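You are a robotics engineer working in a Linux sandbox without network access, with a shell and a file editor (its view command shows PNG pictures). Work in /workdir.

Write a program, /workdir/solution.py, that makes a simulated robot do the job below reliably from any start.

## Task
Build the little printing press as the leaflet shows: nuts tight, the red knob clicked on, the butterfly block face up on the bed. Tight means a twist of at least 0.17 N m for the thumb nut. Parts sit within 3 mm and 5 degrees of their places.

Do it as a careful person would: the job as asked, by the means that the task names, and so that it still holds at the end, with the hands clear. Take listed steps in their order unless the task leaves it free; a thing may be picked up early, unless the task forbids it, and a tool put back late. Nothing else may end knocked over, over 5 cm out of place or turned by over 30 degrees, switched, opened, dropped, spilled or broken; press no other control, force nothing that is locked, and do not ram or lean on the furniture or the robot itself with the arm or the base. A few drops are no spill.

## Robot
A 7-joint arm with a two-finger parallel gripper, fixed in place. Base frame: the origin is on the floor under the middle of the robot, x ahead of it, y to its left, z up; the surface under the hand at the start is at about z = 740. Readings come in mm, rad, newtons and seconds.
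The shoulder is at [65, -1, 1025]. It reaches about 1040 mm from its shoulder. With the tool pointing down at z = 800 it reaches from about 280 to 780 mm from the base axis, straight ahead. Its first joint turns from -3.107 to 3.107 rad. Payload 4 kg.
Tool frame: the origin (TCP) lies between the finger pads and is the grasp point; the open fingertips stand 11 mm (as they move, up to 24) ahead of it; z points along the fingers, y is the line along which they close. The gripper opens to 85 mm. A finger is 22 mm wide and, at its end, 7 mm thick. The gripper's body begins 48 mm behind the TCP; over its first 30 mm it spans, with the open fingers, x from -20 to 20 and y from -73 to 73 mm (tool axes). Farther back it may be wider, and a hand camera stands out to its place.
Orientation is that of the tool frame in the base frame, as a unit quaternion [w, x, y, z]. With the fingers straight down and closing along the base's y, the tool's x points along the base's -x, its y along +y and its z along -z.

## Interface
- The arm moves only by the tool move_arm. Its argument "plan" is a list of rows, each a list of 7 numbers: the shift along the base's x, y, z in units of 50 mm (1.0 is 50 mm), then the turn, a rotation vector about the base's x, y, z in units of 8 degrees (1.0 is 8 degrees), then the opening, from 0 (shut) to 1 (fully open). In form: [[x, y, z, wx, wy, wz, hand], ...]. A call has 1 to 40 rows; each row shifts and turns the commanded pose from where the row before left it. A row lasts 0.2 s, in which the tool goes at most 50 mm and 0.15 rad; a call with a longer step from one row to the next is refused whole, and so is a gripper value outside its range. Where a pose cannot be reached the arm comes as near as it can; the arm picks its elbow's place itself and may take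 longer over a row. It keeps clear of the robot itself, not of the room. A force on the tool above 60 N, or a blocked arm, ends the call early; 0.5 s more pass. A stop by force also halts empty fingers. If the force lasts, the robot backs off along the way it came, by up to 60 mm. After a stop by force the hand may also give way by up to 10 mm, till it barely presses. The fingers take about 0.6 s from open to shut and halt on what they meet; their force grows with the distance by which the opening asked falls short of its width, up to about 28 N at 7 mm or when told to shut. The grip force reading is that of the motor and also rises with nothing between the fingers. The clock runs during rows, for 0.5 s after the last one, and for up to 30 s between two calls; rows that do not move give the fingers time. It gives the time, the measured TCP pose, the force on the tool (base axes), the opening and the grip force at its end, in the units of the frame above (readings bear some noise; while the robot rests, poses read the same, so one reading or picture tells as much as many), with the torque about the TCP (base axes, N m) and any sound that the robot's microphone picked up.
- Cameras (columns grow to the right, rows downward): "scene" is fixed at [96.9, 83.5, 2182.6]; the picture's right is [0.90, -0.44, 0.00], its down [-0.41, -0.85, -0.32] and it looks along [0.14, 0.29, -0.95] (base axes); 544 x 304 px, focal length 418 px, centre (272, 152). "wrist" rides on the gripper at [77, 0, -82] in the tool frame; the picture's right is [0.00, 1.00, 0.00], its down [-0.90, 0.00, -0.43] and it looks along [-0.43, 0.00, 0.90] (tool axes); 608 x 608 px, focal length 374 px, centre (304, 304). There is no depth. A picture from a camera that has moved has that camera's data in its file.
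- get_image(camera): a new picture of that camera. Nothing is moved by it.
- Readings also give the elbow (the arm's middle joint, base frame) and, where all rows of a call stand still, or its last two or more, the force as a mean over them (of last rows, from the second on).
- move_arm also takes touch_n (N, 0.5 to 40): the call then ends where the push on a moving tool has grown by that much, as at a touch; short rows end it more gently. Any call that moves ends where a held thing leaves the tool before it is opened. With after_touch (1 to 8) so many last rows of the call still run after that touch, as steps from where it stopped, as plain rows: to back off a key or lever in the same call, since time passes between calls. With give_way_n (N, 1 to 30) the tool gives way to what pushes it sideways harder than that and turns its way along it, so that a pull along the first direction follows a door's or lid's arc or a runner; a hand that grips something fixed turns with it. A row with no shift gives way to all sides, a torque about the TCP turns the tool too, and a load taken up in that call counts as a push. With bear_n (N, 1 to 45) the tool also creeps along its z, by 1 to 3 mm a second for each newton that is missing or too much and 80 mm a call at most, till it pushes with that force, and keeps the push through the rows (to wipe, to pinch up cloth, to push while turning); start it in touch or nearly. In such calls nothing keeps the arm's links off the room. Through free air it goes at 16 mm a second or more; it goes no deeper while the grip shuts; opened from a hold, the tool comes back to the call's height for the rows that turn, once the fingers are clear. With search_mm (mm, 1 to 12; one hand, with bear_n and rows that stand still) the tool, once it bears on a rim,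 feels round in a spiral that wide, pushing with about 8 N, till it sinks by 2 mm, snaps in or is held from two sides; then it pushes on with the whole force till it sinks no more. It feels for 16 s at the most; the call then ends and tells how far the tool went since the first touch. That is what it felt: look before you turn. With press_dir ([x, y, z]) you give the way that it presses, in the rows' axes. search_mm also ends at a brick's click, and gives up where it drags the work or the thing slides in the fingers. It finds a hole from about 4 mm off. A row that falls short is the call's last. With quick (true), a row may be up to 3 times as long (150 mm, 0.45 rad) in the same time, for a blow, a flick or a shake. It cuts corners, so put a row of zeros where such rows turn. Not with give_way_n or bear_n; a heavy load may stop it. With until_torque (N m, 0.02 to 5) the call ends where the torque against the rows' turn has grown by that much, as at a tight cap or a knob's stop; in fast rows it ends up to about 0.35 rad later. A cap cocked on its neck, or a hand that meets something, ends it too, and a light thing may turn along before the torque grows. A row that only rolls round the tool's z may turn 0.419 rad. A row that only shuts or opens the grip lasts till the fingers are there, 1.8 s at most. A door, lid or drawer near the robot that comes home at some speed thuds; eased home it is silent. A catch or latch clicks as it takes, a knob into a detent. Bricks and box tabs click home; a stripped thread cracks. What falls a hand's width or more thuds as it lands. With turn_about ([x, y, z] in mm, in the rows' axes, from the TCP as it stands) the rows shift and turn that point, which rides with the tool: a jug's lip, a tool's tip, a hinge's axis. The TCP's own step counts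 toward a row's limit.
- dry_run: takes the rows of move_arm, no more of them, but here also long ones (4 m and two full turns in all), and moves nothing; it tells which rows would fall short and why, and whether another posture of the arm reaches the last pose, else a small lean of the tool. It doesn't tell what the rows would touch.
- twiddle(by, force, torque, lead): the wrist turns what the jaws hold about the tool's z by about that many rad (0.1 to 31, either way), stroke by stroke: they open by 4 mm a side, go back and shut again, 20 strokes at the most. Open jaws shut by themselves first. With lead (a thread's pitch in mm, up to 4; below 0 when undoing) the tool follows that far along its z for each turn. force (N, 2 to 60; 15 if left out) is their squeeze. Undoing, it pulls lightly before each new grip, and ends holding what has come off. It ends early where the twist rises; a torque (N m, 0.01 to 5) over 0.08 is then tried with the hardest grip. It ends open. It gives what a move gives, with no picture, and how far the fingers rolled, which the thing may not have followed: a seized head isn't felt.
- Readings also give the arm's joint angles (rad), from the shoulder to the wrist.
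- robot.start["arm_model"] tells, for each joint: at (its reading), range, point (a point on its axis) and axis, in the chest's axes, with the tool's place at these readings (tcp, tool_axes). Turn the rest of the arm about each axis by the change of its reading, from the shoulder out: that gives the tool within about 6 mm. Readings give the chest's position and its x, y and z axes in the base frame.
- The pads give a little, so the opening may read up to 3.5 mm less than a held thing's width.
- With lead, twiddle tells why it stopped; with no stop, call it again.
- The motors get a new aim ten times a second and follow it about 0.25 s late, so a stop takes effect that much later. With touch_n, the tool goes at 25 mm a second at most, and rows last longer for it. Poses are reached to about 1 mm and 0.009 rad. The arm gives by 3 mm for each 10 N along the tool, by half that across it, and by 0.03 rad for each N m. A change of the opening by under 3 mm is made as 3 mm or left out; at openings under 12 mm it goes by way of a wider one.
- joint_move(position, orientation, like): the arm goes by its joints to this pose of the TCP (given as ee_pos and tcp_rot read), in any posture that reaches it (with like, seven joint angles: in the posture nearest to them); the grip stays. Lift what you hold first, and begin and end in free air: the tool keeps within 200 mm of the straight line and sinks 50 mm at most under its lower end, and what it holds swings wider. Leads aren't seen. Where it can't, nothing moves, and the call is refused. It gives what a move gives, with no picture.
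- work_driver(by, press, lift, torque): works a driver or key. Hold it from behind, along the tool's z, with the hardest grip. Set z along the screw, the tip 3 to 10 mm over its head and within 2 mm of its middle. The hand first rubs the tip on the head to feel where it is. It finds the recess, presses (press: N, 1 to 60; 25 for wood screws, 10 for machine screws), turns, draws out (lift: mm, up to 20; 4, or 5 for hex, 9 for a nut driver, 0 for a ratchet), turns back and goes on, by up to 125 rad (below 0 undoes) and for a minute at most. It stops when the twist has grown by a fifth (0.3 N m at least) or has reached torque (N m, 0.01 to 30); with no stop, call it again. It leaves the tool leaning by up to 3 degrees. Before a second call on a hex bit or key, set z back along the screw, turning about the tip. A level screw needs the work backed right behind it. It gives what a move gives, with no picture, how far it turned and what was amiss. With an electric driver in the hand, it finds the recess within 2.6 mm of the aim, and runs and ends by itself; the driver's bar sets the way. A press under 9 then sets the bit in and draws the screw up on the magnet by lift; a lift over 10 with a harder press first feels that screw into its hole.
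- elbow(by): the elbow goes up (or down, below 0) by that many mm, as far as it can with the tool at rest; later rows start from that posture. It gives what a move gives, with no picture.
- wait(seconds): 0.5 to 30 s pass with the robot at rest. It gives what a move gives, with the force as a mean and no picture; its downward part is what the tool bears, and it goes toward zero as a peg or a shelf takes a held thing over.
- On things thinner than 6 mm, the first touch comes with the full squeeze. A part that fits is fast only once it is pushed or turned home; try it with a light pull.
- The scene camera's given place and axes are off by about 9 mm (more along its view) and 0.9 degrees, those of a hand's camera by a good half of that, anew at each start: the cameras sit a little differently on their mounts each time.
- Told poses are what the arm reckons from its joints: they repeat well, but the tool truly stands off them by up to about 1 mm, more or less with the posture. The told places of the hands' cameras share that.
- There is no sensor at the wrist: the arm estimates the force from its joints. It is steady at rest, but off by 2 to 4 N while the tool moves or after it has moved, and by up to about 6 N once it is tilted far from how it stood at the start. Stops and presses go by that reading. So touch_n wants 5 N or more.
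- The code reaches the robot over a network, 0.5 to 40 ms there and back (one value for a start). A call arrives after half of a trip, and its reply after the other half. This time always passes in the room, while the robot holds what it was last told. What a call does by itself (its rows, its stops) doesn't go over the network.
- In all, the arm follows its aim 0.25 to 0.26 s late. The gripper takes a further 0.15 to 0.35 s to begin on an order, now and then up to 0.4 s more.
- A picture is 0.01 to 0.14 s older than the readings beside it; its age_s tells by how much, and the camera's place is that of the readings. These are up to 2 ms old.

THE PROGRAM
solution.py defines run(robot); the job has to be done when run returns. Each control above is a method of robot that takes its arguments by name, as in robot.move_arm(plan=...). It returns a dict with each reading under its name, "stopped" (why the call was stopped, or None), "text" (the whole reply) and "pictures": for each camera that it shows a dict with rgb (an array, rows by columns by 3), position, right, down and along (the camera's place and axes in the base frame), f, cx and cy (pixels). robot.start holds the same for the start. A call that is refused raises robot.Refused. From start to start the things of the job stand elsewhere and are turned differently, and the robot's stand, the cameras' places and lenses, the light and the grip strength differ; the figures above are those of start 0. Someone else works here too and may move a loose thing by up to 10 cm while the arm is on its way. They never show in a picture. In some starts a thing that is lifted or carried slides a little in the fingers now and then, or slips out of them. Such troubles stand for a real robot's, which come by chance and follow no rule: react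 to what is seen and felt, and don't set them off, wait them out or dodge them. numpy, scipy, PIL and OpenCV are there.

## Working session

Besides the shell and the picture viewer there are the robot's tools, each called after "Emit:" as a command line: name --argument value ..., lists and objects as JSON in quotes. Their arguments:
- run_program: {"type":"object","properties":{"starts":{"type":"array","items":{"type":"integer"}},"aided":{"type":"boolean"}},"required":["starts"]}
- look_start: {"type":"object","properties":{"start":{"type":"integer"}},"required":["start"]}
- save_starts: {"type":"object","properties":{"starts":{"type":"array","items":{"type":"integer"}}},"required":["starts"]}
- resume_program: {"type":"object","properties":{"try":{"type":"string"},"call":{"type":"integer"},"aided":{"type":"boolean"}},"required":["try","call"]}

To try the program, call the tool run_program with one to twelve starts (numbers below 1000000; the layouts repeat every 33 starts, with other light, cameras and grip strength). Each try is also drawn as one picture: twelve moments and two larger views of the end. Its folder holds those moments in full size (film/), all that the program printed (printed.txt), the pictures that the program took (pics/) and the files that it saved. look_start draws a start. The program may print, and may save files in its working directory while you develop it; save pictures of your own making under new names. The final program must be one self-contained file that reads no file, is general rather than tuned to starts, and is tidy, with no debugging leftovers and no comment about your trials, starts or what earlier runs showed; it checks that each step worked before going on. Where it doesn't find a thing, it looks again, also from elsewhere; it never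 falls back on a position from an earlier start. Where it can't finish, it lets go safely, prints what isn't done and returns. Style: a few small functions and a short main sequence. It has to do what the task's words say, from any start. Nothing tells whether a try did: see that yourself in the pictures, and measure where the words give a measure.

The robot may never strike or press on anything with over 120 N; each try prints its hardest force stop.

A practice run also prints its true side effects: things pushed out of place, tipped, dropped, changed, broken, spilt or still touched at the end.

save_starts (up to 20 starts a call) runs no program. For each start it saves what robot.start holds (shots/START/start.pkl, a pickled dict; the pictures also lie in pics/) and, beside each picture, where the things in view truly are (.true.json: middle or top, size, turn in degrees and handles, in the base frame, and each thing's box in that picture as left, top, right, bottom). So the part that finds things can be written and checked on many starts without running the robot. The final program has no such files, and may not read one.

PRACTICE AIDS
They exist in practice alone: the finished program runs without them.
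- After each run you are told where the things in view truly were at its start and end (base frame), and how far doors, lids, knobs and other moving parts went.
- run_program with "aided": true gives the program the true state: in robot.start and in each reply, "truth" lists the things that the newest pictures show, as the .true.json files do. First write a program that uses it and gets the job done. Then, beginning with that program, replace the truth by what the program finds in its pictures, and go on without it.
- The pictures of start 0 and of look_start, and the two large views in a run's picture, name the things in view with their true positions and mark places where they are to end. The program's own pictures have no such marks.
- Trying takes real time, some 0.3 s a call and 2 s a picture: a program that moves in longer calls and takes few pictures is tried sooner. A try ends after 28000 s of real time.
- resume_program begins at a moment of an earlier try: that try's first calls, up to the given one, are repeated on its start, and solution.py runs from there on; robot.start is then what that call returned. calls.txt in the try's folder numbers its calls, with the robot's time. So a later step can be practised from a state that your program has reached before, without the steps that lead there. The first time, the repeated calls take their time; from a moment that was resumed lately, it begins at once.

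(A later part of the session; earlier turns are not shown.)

```bash
cd /workdir && wc -l src/*.py dev/*.py && cat build.sh && cat src/10_geometry.py src/20_parts.py
```

```text
   154 src/10_geometry.py
   124 src/20_parts.py
   130 src/30_arm.py
   134 src/40_fit.py
   145 src/45_detect.py
   135 src/50_cell.py
   133 src/60_plan.py
   254 src/70_skills.py
    56 src/80_main.py
    33 dev/ba.py
    11 dev/calls.py
    23 dev/data.py
    44 dev/det.py
    23 dev/end.py
    12 dev/exp.py
    50 dev/geo.py
    24 dev/geo2.py
    80 dev/hook.py
    30 dev/leaf.py
    27 dev/lib.py
    86 dev/m.py
    34 dev/m_drop.py
    12 dev/m_full.py
    18 dev/m_survey.py
    42 dev/main_aided.py
    40 dev/models.py
     4 dev/mont.py
   107 dev/motion.py
    54 dev/rev.py
   110 dev/shape.py
    19 dev/t2.py
     5 dev/t3.py
    12 dev/t4.py
    15 dev/t5.py
     6 dev/t6.py
     9 dev/t7.py
     6 dev/t_base.py
    31 dev/t_bear.py
    10 dev/t_bed.py
    26 dev/t_det.py
    10 dev/t_feel.py
    24 dev/t_fit.py
    13 dev/t_mem.py
    34 dev/t_plan.py
    30 dev/t_plate.py
    19 dev/t_sb.py
    19 dev/t_slide.py
     7 dev/truth.py
    16 dev/v1.py
    12 dev/v2.py
     8 dev/v3.py
     8 dev/v4.py
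    14 dev/v5.py
  2482 total
#!/bin/bash
# build.sh [dev main file] [python assignments]  -> solution.py
cd /workdir
python - "$@" <<'PY'
import sys,glob
s="\n\n".join(open(f).read().strip("\n")+"\n" for f in sorted(glob.glob("src/*.py")))
if len(sys.argv)>1:
    s+=open("dev/hook.py").read()+"\nSTATE=None\nLAST=15\n"
    for a in sys.argv[2:]:
        if a.startswith("resume="):
            import pickle,base64
            folder,step=a[7:].split(":")
            st=[x for x in pickle.load(open(glob.glob(f"runs/{folder}*/log.pkl")[0],"rb"))["states"] if x["step"]==eval(step)][-1]
            print("resume at call",st["n"]); s+=f"STATE={base64.b64encode(pickle.dumps(st))!r}\n"
        else: s+=a+"\n"
    s+=open(sys.argv[1]).read()
open("solution.py","w").write(s)
PY
Base plate stands on feet (z3.7..15.3); cradles 16 high at x 200,-260,341; bearing model refined; strokes int8 (271 MB peak). dev/end.py RUN = true end offsets; dev/m_drop.py = drop test; real slides ~2.3mm down or ~10deg
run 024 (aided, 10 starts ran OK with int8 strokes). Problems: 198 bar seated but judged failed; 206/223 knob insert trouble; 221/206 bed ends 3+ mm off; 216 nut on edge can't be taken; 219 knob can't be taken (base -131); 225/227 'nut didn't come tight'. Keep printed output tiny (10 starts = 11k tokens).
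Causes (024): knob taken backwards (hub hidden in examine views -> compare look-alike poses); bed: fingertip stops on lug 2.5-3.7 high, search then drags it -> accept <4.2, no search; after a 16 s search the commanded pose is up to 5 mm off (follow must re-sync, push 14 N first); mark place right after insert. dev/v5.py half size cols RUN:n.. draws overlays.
"""Builds the little printing press: finds each part with the hand camera, fits its model, and puts it in place."""
from contextlib import suppress
from functools import cached_property, lru_cache
from itertools import islice, product

import cv2
import numpy as np
from numpy.linalg import inv, norm
from scipy.spatial import ConvexHull
from scipy.spatial.transform import Rotation

# ---------------------------------------------------------------- geometry (mm, degrees, 4 x 4 poses)

X, Y, Z = np.eye(3)


def unit(v):
    return v / np.maximum(norm(v, axis=-1, keepdims=True), 1e-9)


def pose(at=(0, 0, 0), turn=(0, 0, 0)):
    """A pose from a place and a rotation vector or a rotation matrix."""
    T = np.eye(4)
    T[:3, :3] = turn if np.ndim(turn) == 2 else cv2.Rodrigues(np.radians(np.array(turn, float)))[0]
    T[:3, 3] = at
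    return T


def axes(at, y, z):
    return pose(at, np.array([np.cross(y, z), y, z]).T)


def apply(T, points):
    return np.asarray(points, float) @ T[:3, :3].T + T[:3, 3]


def rotvec(T):
    return Rotation.from_matrix(T[:3, :3]).as_rotvec(degrees=True)


def offset(A, B):
    """The shift and the turn that take pose A to pose B."""
    return np.r_[B[:3, 3] - A[:3, 3], rotvec(B @ inv(A))]


def apart(A, B):
    return norm(A[:3, 3] - B[:3, 3])


def nudge(T, step):
    return pose(T[:3, 3] + step[:3], pose(turn=step[3:])[:3, :3] @ T[:3, :3])


def heading(v):
    return np.degrees(np.arctan2(v[1], v[0]))


def angle(a, b):
    return np.degrees(np.arctan2(norm(np.cross(a, b)), a @ b))


def swing(a, b):
    """The shortest turn that takes direction a to direction b."""
    return unit(np.cross(a, b) + 1e-7 * np.cross(a, (1, 2, 0))) * angle(a, b)


def box(x, y, z):
    """Corners of a box; each side is a (from, to) pair or a centred length."""
    return np.array(list(product(*[s if np.ndim(s) else (-s / 2, s / 2) for s in (x, y, z)])), float)


def ring(diameter, z, at=(0, 0), sides=32):
    a = np.arange(sides) * 2 * np.pi / sides
    return np.c_[at[0] + diameter / 2 * np.cos(a), at[1] + diameter / 2 * np.sin(a), np.full(sides, z)]


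def rod(diameter, z0, z1, at=(0, 0), sides=32):
    return np.r_[ring(diameter, z0, at, sides), ring(diameter, z1, at, sides)]


def shaft(diameter, x0, x1):
    return rod(diameter, x0, x1)[:, ::-1]


class Shape:
    """A union of convex solids with closed lines drawn on them, and points along all its edges."""

    def __init__(self, solids, lines=(), spacing=2.0):
        self.solids, self.corners, self.planes = solids, np.concatenate(solids), []
        edges = [(a, b, n, n, 0) for line, n in lines for a, b in zip(line, np.roll(line, 1, 0))]
        for corners in solids:
            hull = ConvexHull(corners)
            self.planes.append(np.unique(hull.equations.round(5) + 0.0, axis=0))
            for i, (face, others) in enumerate(zip(hull.simplices, hull.neighbors)):
                for k, j in enumerate(others):
                    m, n = hull.equations[[i, j], :3]
                    if i < j and m @ n < 0.9999:
                        edges.append((corners[face[k - 1]], corners[face[k - 2]], m, n, 1))
        rows = []
        for a, b, m, n, solid in edges:
            count = int(np.ceil(norm(b - a) / spacing))
            rows += [np.r_[a + (b - a) * (k + 0.5) / count, (b - a) / count, m, n, solid] for k in range(count)]
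        points, steps, left, right, solid = np.split(np.array(rows), (3, 6, 9, 12), axis=1)
        drawn, corner = solid[:, 0] == 0, (left * right).sum(1) < 0.8
        filled = np.array([self.distance(points + 0.2 * unit(d)) < 0 for d in (left + right, left - right, right - left)])
        keep = drawn | ~filled.any(0) | (corner & (filled.sum(0) == 2) & ~filled[0])
        self.points, self.steps, self.left, self.right = points[keep], steps[keep], left[keep], right[keep]
        self.sharp = (drawn | corner)[keep]
        sparse = points[np.unique((points / 3).round(), axis=0, return_index=True)[1]]
        self.probes = np.r_[self.corners, sparse, [corners.mean(0) for corners in solids]]
        self.low, self.high = self.corners.min(0), self.corners.max(0)

    def distance(self, points):
        return np.min([(points @ p[:, :3].T + p[:, 3]).max(1) for p in self.planes], axis=0)

    def crossings(self, points, rays):
        """For each solid, after how many of their lengths the rays from the points enter it and leave it."""
        for p in self.planes:
            slope = rays @ p[:, :3].T + 1e-9
            t = -(points @ p[:, :3].T + p[:, 3] + 0.15) / slope
            yield np.where(slope < 0, t, 0).max(1, initial=0), np.where(slope > 0, t, 1).min(1, initial=1)

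    def hides(self, points, eye):
        return np.any([enter < leave for enter, leave in self.crossings(points, eye - points)], axis=0)

    def edges(self, eye):
        """Which edge points show from the eye."""
        a, b = (((eye - self.points) * n).sum(1) > 0 for n in (self.left, self.right))
        index = np.flatnonzero((a != b) | (self.sharp & a & b))
        return index[~self.hides(self.points[index], eye)]


def clearance(shape, T, obstacles, enough=12.0):
    """The least gap between a shape and some (shape, pose) obstacles, counted up to `enough`."""
    gap = enough
    for other, U in obstacles:
        for a, b, M in ((shape, other, inv(U) @ T), (other, shape, inv(T) @ U)):
            points = apply(M, a.probes)
            points = points[((points > b.low - gap) & (points < b.high + gap)).all(1)]
            if len(points):
                gap = min(gap, b.distance(points).min())
    return gap


def relief(points, obstacles, ceiling=900.0):
    """The points, set down from the ceiling on whatever lies under them."""
    above = points.reshape(-1, 3) * (1, 1, 0) + Z * ceiling
    fall = np.ones(len(above))
    for shape, T in obstacles:
        corners = apply(T, shape.corners)
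        near = ((above > corners.min(0)) & (above < corners.max(0)))[:, :2].all(1)
        for enter, leave in shape.crossings(apply(inv(T), above[near]), -ceiling * T[2, :3]):
            fall[near] = np.minimum(fall[near], np.where(enter < leave, enter, 1))
    return (above - ceiling * fall[:, None] * Z).reshape(points.shape)
# ---------------------------------------------------------------- the hand and the parts

SIDES = (-1, 1)
TABLE_TOP, BOARD_TOP = 740.0, 749.0
MOUNT = pose((77, 0, -81.8), Rotation.from_matrix([[0, -0.9028, -0.43], [1, 0, 0], [0, -0.43, 0.9028]]).as_matrix())


def fingertip(opening):
    """How far the fingertips stand ahead of the TCP."""
    return np.sqrt(57.15 ** 2 - (opening / 2 - 4.9) ** 2) - 32


@lru_cache(None)
def jaws(opening):
    """The fingers and the palm: what the camera sees of the hand."""
    t, h = fingertip(opening), opening / 2
    finger = [box(22, (h, h + 7.5), (t - 38, t)), box(16, (h + 7, h + 13), (t - 45, t - 7)),
              box(28, (h, h + 13), (t - 52, t - 38)),
              np.r_[box(18, (h + 13, h + 31), (t - 58, t - 43)), box(18, (54, 70), (-96, -80))],
              np.r_[box(39, (h - 2, h + 12), (t - 56, t - 50)), box(39, (8, 18), (-86, -78))]]
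    palm = np.r_[box(34, 30, (-49, -48)), box(34, 86, (-105, -75))]
    return Shape(finger + [solid * (1, -1, 1) for solid in finger] + [palm], spacing=50)


@lru_cache(None)
def hand(opening):
    return Shape(jaws(opening).solids + [rod(84, -320, -104, sides=8), box((-57, -30), 44, (-123, -83)),
                                         box((60, 105), 44, (-118, -78)), box((0, 80), 104, (-176, -147))], spacing=3)


def grasp(point, closing, approach, width, depth):
    """The tool's pose with the fingertips `depth` past the point."""
    return axes(point + approach * (depth - fingertip(width)), closing, approach)


def leaning(towards, degrees):
    return np.sin(np.radians(degrees)) * towards - np.cos(np.radians(degrees)) * Z


def holes(diameter, height, places):
    return [(ring(diameter, s * height / 2, at), s * Z) for s in SIDES for at in places]


class Kind:
    """A kind of part. Its own z is up, as it sits in the press.

    grip, grasps: the width and the grasps that put it in place; pinches: (point, closing axis, width) for moving it;
    rests: directions that may point up; turns: axes of half turns that leave it as it was; axis: that of a round part;
    entry: the length of its way into its place; seat: how much of that may be left where it counts as in;
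    tips: a lean from which it settles upright by itself.
    """

    def __init__(self, name, shape, colours, rests, grip=0, grasps=(), pinches=(), turns=(), axis=None,
                 entry=0, seat=4, tips=0):
        self.name, self.shape, self.colours, self.grip, self.axis = name, shape, colours, grip, axis
        self.entry, self.seat, self.tips = entry, seat, tips
        self.grasps = [g @ pose(turn=Z * a) for g in grasps for a in (0, 180)]
        self.pinches, self.rests = pinches, unit(np.array(rests, float))
        self.turns = [np.eye(4)] + [pose(turn=t * 180) for t in turns]
        self.size = norm(shape.high - shape.low)


# Ranges of log(red / green), log(green / blue) and log(brightness), each counted from the colour of the board.
TEAL, NAVY = ((-2, -0.22), (-0.32, 0.1), (-4, 1)), ((-2, -0.22), (-2, -0.33), (-4, 1))
BLUE, RED = ((-2, -0.25), (-0.6, -0.2), (-4, 1)), ((0.3, 3), (-0.5, 0.15), (-4, 1))
BRASS, WHITE = ((-0.2, 0.32), (0.25, 3), (-4, 1)), ((-0.2, -0.05), (-0.4, -0.13), (-0.2, 1))
STEEL, BLACK = ((-0.2, -0.03), (-0.3, -0.06), (-1.3, -0.1)), ((-0.2, -0.03), (-0.3, -0.08), (-4, -0.45))

WING = [(0, 3), (4, 6.6), (10, 12), (16, 14.2), (19.2, 13.5), (19.9, 10.5), (16.6, 4.2), (11.6, 0), (10, -1.2),
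        (12.4, -3), (13.2, -6.5), (11.7, -10.8), (7, -12.8), (3, -11.3), (0.8, -7)]
BUTTERFLY = np.array([(x, y, 5) for x, y in WING] + [(-x, y, 5) for x, y in WING[:0:-1]])
POSTS = [(44.5 * a, 25 * b) for a in SIDES for b in SIDES]
O, ROUND = np.zeros(3), [pose(turn=Z * a)[:3, 0] for a in range(0, 180, 15)]
PANELS = [(np.array([(x, y, 0), (x + 100.7, y, 0), (x + 100.7, y + 86, 0), (x, y + 86, 0)]), Z)
          for x, y in ((-201.4, 15), (-100.7, 101), (0, 15), (100.7, 101))]

TABLE = Shape([box(3000, 3000, (-100, -9))], spacing=500)
BOARD = Shape([box(780, 330, (-9, 0))], spacing=4)
CRADLES = Shape([box((x - w, x + w), (-107, -63), (0, 16)) for x, w in ((200, 30), (-260, 30), (341, 15))], spacing=4)
LEAFLET = Shape([box(420, (6, 303), (-12, 0))], PANELS, spacing=6)
BASE = Kind("base", Shape([box(100, 100, (0, 3.7)), box(159.5, 169.5, (3.7, 15.3))]
                          + [rod(5.8, 15.3, 128, at, 16) for at in POSTS]
                          + [box(71.5, (59.8 * s, 68.2 * s), (15.3, 55.5)) for s in SIDES]
                          + [box((30.3 * a, 35.8 * a), (59.8 * s, 68.2 * s), (55.5, 60.5)) for a in SIDES for s in SIDES],
                          spacing=2.5), [BLACK, STEEL], [Z], turns=[Z])
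FRAME = Kind("side frame",
             Shape([box(23.6, 71.6, (-46.5, -41.5)), box(13.7, 15, (-41.5, -27.7))]
                   + [box(13.7, (7.5 * s, 35.8 * s), (-41.5, 46.5)) for s in SIDES], holes(7.4, 93, [(0, -25), (0, 25)])),
             [TEAL], [Z, (1, 0, -0.056), Y], 72, [grasp(Z * 46.5, Y, -Z, 72, 18)],
             [(Z * z, Y, 72) for z in (0, 25)] + [(Y * y + Z * z, X, 14) for y in (-22, 22) for z in (0, 25)]
             + [(Z * 36, X, 14)], [Z], entry=113)
DRIVE = Kind("drive roller", Shape([shaft(30, -35.5, 35.5), shaft(13.8, -54, -35.5), shaft(13.8, 35.5, 54),
                                    shaft(8.8, 54, 68.3)]),
             [STEEL], [Z], 30, [grasp(O, Y, -Z, 30, 5.5)], [(O, Y, 30)], axis=X, entry=82)
BED = Kind("bed", Shape([box(57.6, 179.6, 8)], spacing=3), [WHITE], [Z], 58,
           [grasp(Y * 47.2 * s, X, leaning(-Y * s, 8), 58, 0.8) for s in SIDES], [(O, X, 58)], [X, Y, Z], entry=5, seat=2)
ROLLER = Kind("top roller", Shape([shaft(29.6, -35.5, 35.5)] + [shaft(13.8, 35.5 * s, 54 * s) for s in SIDES]),
              [NAVY], [Z], 30, [grasp(O, Y, -Z, 30, 5.5)], [(O, Y, 30)], [Z], axis=X, entry=44)
BEARING = Kind("bearing block",
               Shape([box(13, 13.9, (-10.7, -1.2)), box(15.3, 13.9, (-1.2, 10.7))]
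                     + [box((7.65 * s, 10.15 * s), 21.4, (-1.2, 10.7)) for s in SIDES], spacing=1.2),
               [BRASS], [Z, -Z, X, Y, (0.93, 0, 0.36), (0, 0.93, 0.36)], 21, [grasp(Z * 11, X, -Z, 21, 9)],
               [(Z * 4, X, 21), (Z * 4, Y, 22)], [Z], entry=22, tips=12)
BAR = Kind("bridge bar", Shape([box(13.7, 71.8, 10)], holes(7.4, 10, [(0, -25), (0, 25)])),
           [RED], [Z, X, (0.37, 0, 0.93), (0, 0.18, 1)], 14, [grasp(O, X, -Z, 14, 3)],
           [(O, X, 14), (O, Y, 72), (O, Z, 10)], [X, Y, Z], entry=20, tips=30)
NUT = Kind("thumb nut", Shape([rod(23, -6.5, 6.5)], holes(6.4, 13, [(0, 0)]), 1.5),
           [BRASS], [Z, X, (0.55, 0, 0.84)], 23, [grasp(O, d, -Z, 23, 3.5) for d in ROUND],
           [(O, d, 23) for d in ROUND] + [(O, Z, 13)], [X], axis=Z, entry=10, seat=7.3, tips=30)
KNOB = Kind("knob", Shape([shaft(43, -8, 8), shaft(20, -13.2, -8)], [(ring(10.6, -13.2)[:, ::-1], -X)]),
            [RED], [Z, X, -X], 44, [grasp(O, Y, leaning(-X, a), 44, 6) for a in (25, 15, 35)],
            [(O, Y, 44), (Z * 13, X, 16)], axis=X, entry=14, seat=7)
BLOCK = Kind("butterfly block", Shape([box(45.7, 45.7, 10)], [(BUTTERFLY, Z)]),
             [BLUE, BRASS], [Z, -Z], 46, [grasp(Y * -4, X, -Z, 46, 3), grasp(Y * -4, X, leaning(Y, 8), 46, 1.8)],
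             [(O, X, 46), (O, Y, 46)])

# The leaflet's steps in their order: a kind and its place in the frame of the base.
STEPS = ([(FRAME, (44.5 * s, 0, 62.5)) for s in SIDES]
         + [(DRIVE, (0, 0, 41)), (BED, (0, 0, 60)), (ROLLER, (0, 0, 79))]
         + [(BEARING, (44.5 * s, 0, 97)) for s in SIDES] + [(BAR, (44.5 * s, 0, 114)) for s in SIDES]
         + [(NUT, (*POSTS[i], 125.5)) for i in (0, 3, 1, 2)]
         + [(KNOB, (68, 0, 41)), (BLOCK, (0, -55, 69))])
```

```bash
cd /workdir && cat src/30_arm.py src/40_fit.py
```

```text
# ---------------------------------------------------------------- the arm

SHOULDER = np.array([60.0, 0.0, 1025.0])
UPPER_ARM, FOREARM, WRIST_TO_TCP = 420.8, 314.3, 309.5


class Trouble(Exception):
    pass


def bearing(point):
    return heading(point - SHOULDER)


def down(head, lean=0.0):
    """The tool pointing down with the camera's side towards `head`, the fingers leaning that way by `lean`."""
    return pose(turn=Z * head) @ pose(turn=X * 180) @ pose(turn=Y * lean)


def posture(T):
    """With the elbow up: the distance from shoulder to wrist, and the angles of the last three joints."""
    w = T[:3, 3] - WRIST_TO_TCP * T[:3, 2] - SHOULDER
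    d, side = norm(w), unit(np.cross(Z, w))
    bend = np.arccos(np.clip((UPPER_ARM ** 2 + d ** 2 - FOREARM ** 2) / (2 * UPPER_ARM * d), -1, 1))
    forearm = unit(w - UPPER_ARM / d * (np.cos(bend) * w + np.sin(bend) * np.cross(w, side)))
    hinge = unit(np.cross(forearm, T[:3, 2]))
    return d, angle(hinge, side), angle(forearm, T[:3, 2]), heading((-hinge @ T[:3, 1], hinge @ T[:3, 0]))


def reachable(T):
    span, twist, flex, roll = posture(T)
    return 275 < span < 723.5 and twist < 100 and 15 < flex < 110 and abs(roll) < 160


def polar(T):
    """Bearing, radius, height, tilt and roll: a straight line in these keeps the last joint off its stop."""
    local = pose(turn=-Z * bearing(T[:3, 3])) @ T
    tilt, roll = swing(-Z, local[:3, 2]), posture(T)[3]
    spin = heading((pose(turn=-tilt) @ local)[:3, 0])
    radius = norm((T[:3, 3] - SHOULDER)[:2])
    return np.r_[bearing(T[:3, 3]), radius, T[2, 3], tilt[:2], roll + (spin - roll + 180) % 360 - 180]


def arc(A, B):
    a, b = polar(A), polar(B)
    count = 1 + int(max(np.abs(b - a) / (4, 40, 40, 7, 7, 7)))
    return [pose((*SHOULDER[:2], 0), Z * c[0]) @ pose((c[1], 0, c[2]), (c[3], c[4], 0)) @ down(c[5])
            for c in np.linspace(a, b, count + 1)[1:]]


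class Arm:
    """T is the tool's measured pose, aim the commanded one, from which the rows count."""

    def __init__(self, robot):
        self.robot, self.opening, self.heard = robot, 85.0, ""
        self.read(robot.start)
        self.aim = self.T

    def read(self, reply):
        self.reply, self.heard = reply, self.heard + str(reply.get("heard") or "")
        self.T = pose(reply["ee_pos"], Rotation.from_quat(np.roll(reply["tcp_rot"], -1)).as_matrix())
        return reply

    def fail(self, why):
        self.aim = self.T
        raise Trouble(why)

    def send(self, steps, expected="as much as was asked", **options):
        """Runs the rows; tells whether the expected kind of stop ended them."""
        plan = [[*map(float, step / (50, 50, 50, 8, 8, 8)), float(self.opening) / 85] for step in steps]
        for i in range(0, len(plan), 40):
            reply = self.read(self.robot.move_arm(plan=plan[i:i + 40], **options))
            if "out of reach" in reply["text"] or reply["stopped"] and expected not in reply["stopped"]:
                self.fail(reply["stopped"] or "a pose is out of reach")
            if reply["stopped"]:
                return True
        return False

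    def follow(self, path, step=40.0, rest=0):
        """Moves through the poses in free air."""
        steps = []
        for B in path:
            d = offset(self.aim, B)
            count = 1 + int(max(norm(d[:3]) / step, norm(d[3:]) / 8.4))
            steps, self.aim = steps + [d / count] * count, B
        self.send(steps + [np.zeros(6)] * rest)
        lag = offset(self.aim, self.T)
        if norm(lag[:3]) > 6 or norm(lag[3:]) > 4:
            self.fail("the arm didn't get to its aim")
        self.aim = nudge(self.aim, lag / 4)

    def shift(self, by, step=10):
        self.follow([pose(by) @ self.aim], step)

    def push(self, by, force):
        """Moves straight on till the tool meets the force; tells whether it did."""
        count = 1 + int(norm(by) / 40)
        touched = self.send([np.r_[by / count, O]] * count, touch_n=force)
        self.aim = pose(unit(by) * (unit(by) @ offset(self.aim, self.T)[:3]) if touched else by) @ self.aim
        return touched

    def feel(self, way):
        """Bears that way on a rim and feels round for the hole."""
        self.send([np.zeros(6)] * 3, expected="", bear_n=9, search_mm=3, press_dir=way.tolist())
        self.aim = self.T

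    def grip(self, opening):
        self.opening = min(opening, 85)
        self.send([np.zeros(6)] * 3)
        return self.reply["opening"]

    def screw(self, torque):
        """Turns a nut on for a while and rolls the wrist back; gives the turn and whether the torque was reached."""
        reply = self.read(self.robot.twiddle(by=31, lead=1, torque=torque))
        self.aim, self.opening = self.T, reply["opening"]
        rolls = np.linspace(0, np.degrees(0.8 - reply["joint angles"][6]), 4)[1:]
        self.follow([self.aim @ pose(turn=-Z * roll) for roll in rolls], rest=1)
        return reply["fingers rolled"], "torque" in (reply["stopped"] or "")

    def wound(self):
        """Whether the arm has got into a posture in which a joint may run into its stop."""
        return abs(self.reply["joint angles"][2]) > 1.2 or abs(self.reply["joint angles"][4]) > 2.2

    def unwind(self, T):
        """Goes to a pose close by with the elbow up, where the arm finds a way to."""
        like = np.radians([bearing(T[:3, 3]), 20, 0, 85, 0, 80, posture(T)[3]])
        turn = np.roll(Rotation.from_matrix(T[:3, :3]).as_quat(), 1)
        with suppress(self.robot.Refused):
            self.read(self.robot.joint_move(position=T[:3, 3].tolist(), orientation=turn.tolist(), like=like.tolist()))
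        self.aim = self.T
# ---------------------------------------------------------------- fitting shapes to pictures


def sample(image, uv):
    uv = uv.astype(np.float32)
    return cv2.remap(image, uv[..., 0], uv[..., 1], cv2.INTER_LINEAR, borderMode=cv2.BORDER_REPLICATE)


class View:
    """A picture, with the camera's pose put right by `skew`; `free` marks what the hand leaves clear."""

    def __init__(self, picture, skew=np.eye(4), opening=None):
        self.f, self.centre = picture["f"], np.array([picture["cx"], picture["cy"]]) - 0.5
        turn = Rotation.from_matrix(np.array([picture[k] for k in ("right", "down", "along")]).T)
        self.told = pose(picture["position"], turn.as_matrix())
        self.T, self.tool = self.told @ skew, self.told @ inv(MOUNT)
        self.image = cv2.GaussianBlur(picture["rgb"].astype(np.float32), (0, 0), 0.7)
        self.covers = [] if opening is None else [(jaws(round(opening)), self.tool)]
        self.free = np.pad(self.beside(self.covers)[4:-4, 4:-4], 4)

    def beside(self, bodies):
        """Which pixels show none of the bodies."""
        clear = np.ones(self.image.shape[:2], np.uint8)
        for shape, T in bodies:
            for solid in shape.solids:
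                cv2.fillConvexPoly(clear, cv2.convexHull(np.int32(self.pixels(apply(T, solid)).clip(-9999, 9999))), 0)
        return cv2.erode(clear, np.ones((11, 11)))

    @cached_property
    def strokes(self):
        """For eight directions, how much (in percent) each pixel speaks for or against an edge that runs that way."""
        light = 20 + cv2.blur(self.image.mean(2), (9, 9))[..., None]
        gx, gy = (cv2.Sobel(self.image, -1, *d) / 8 / light for d in ((1, 0), (0, 1)))
        xx, xy, yy = (gx * gx).sum(2), (gx * gy).sum(2), (gy * gy).sum(2)
        maps = (np.maximum((yy - xx) * np.cos(a) - 2 * xy * np.sin(a), 0) ** 2 / (xx + yy + 1e-9) / (xx + yy + 0.06 ** 2)
                for a in np.arange(8, dtype=np.float32) * np.pi / 4)
        maps = (cv2.GaussianBlur(cv2.dilate(m, np.ones((3, 3))), (0, 0), 1) - 0.3 for m in maps)
        return np.array([np.int8(np.rint(100 * m) * self.free) for m in maps])

    def shows(self, points):
        return sample(self.free, self.pixels(points)) > 0

    def pixels(self, points):
        c = apply(inv(self.T), points)
        return self.centre + self.f * c[..., :2] / np.maximum(c[..., 2:], 1)

    def outline(self, shape, T, covers=()):
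        """Which edge points of the shape show in this picture."""
        eye = self.T[:3, 3]
        index = shape.edges(apply(inv(T), eye))
        uv = self.pixels(apply(T, shape.points[index]))
        index = index[((uv > 5) & (uv < np.array(self.image.shape[1::-1]) - 6)).all(1)]
        for other, U in [*self.covers, *covers]:
            index = index[~other.hides(apply(inv(U) @ T, shape.points[index]), apply(inv(U), eye))]
        return index

    def match(self, points, steps, reach):
        """For edge points: their normals in the picture, the way to the real edge, its strength, their length."""
        uv = self.pixels(points)
        along = self.pixels(points + steps) - uv
        length, along = norm(along, axis=1), unit(along)
        normal = along[:, ::-1] * (1, -1)
        t = np.arange(-np.ceil(2 * reach) - 1.5, np.ceil(2 * reach) + 2, 0.5)
        line = uv[:, None] + t[:, None] * normal[:, None]
        profile = sum(sample(self.image, line + k * along[:, None]) for k in (-1.5, 0, 1.5)) / 3
        g = norm(profile[:, 2:] - profile[:, :-2], axis=2) / (20 + profile.mean((1, 2)))[:, None]
        before, g, after, t = g[:, :-2], g[:, 1:-1], g[:, 2:], t[2:-2]
        strength = g ** 2 / (g ** 2 + 0.08 ** 2) * (g >= after) * (g > before)
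        best = np.arange(len(g)), np.argmax(strength * g ** 0.25 * np.exp(-0.5 * (t / reach) ** 2), axis=1)
        fine = (before - after)[best] / np.minimum((before + after - 2 * g)[best], -1e-6)
        return normal, t[best[1]] + 0.25 * np.clip(fine, -1, 1), strength[best], np.minimum(length, 6)


def edge_equations(view, shape, T, index, reach, focus):
    """How the picture's edges would move with the shape (6 columns) and with the camera on its mount (6 more)."""
    points = apply(T, shape.points[index])
    normal, gap, strength, length = view.match(points, shape.steps[index] @ T[:3, :3].T, reach)
    if focus is not None:
        length *= 0.03 + 1 / (1 + (norm(points - focus, axis=1) / 35) ** 4)
    c = apply(inv(view.T), points)
    g = np.c_[normal, -(normal * c[:, :2]).sum(1) / c[:, 2]] * view.f / c[:, 2:]
    w = g @ view.T[:3, :3].T
    return np.c_[w, np.radians(np.cross(points - T[:3, 3], w)), -g, -np.radians(np.cross(c, g)), gap, strength, length]


def fit(shape, T, views, spread, reaches=(5, 3, 2, 1.5, 1, 1), covers=(), frame=np.eye(4), focus=None, mount=False):
    """Moves the shape onto the pictures' edges; gives its pose and the share of its edges that were found.

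    `spread` is how far it may be from T along and about the frame's axes. With `mount` the views are put right too.
    """
    prior, into = T, np.kron(np.eye(2), frame[:3, :3].T) / np.array(spread)[:, None]
    stiff = np.diag(np.r_[np.zeros(6), np.full(6, 1 if mount else 1e12)])
    stiff[:6, :6] = into.T @ into
    for n, reach in enumerate(reaches):
        if n % 2 == 0:
            shown = [view.outline(shape, T, covers) for view in views]
        rows = [edge_equations(v, shape, T, index, reach, focus) for v, index in zip(views, shown) if len(index)]
        if not rows:
            return T, 0.0
        A, gap, strength, length = np.split(np.concatenate(rows), (12, 13, 14), axis=1)
        x, pull = np.zeros((12, 1)), stiff @ np.r_[offset(T, prior), np.zeros(6)][:, None]
        for _ in range(4):
            w = strength * length / 4 / (1 + ((A @ x - gap) / (0.6 * reach)) ** 2)
            x = np.linalg.solve(A.T @ (A * w) + stiff, A.T @ (w * gap) + pull)
        T = nudge(T, x[:6, 0])
        for view in views if mount else ():
            view.T = view.T @ pose(x[6:9, 0], x[9:, 0])
    return T, float((strength * length * np.exp(-0.5 * (A @ x - gap) ** 2)).sum() / length.sum())


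def scan(shape, poses, shifts, views, most=60):
    """How well the pictures' edges bear out each of the poses at each of the shifts."""
    score = np.zeros((len(poses), len(shifts)))
    for view in views:
        moves, (_, rows, columns) = np.float32(shifts @ view.T[:3, :3]).T[:, None], view.strokes.shape
        for row, T in zip(score, poses):
            index = shape.edges(apply(inv(T), view.T[:3, 3]))
            stride = 1 + len(index) // most
            points, steps = apply(T, shape.points[index[::stride]]), shape.steps[index[::stride]] @ T[:3, :3].T
            along = view.pixels(points + steps) - view.pixels(points)
            way = np.int32(np.round(heading(along.T) / 22.5))[:, None] % 8
            x, y, z = np.float32(apply(inv(view.T), points)).T[..., None] + moves
            u, v = (np.int32(np.clip(view.f * c / np.maximum(z, 1) + float(middle + 0.5), 0, size - 1))
                    for c, middle, size in zip((x, y), view.centre, (columns, rows)))
            length = np.float32(stride * np.minimum(norm(along, axis=1), 12))
            row += length @ view.strokes.ravel()[(way * rows + v) * columns + u]
    return score / (100 * len(views))


def seek(shape, poses, shifts, views, spread, covers=(), most=60, frame=np.eye(4)):
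    """The best of the poses and shifts, fitted; and the share of its edges that were found."""
    score = scan(shape, poses, shifts, views, most)
    i, j = np.unravel_index(score.argmax(), score.shape)
    return fit(shape, pose(shifts[j]) @ poses[i], views, spread, (4, 3, 2, 1.5, 1, 1), covers, frame)
```

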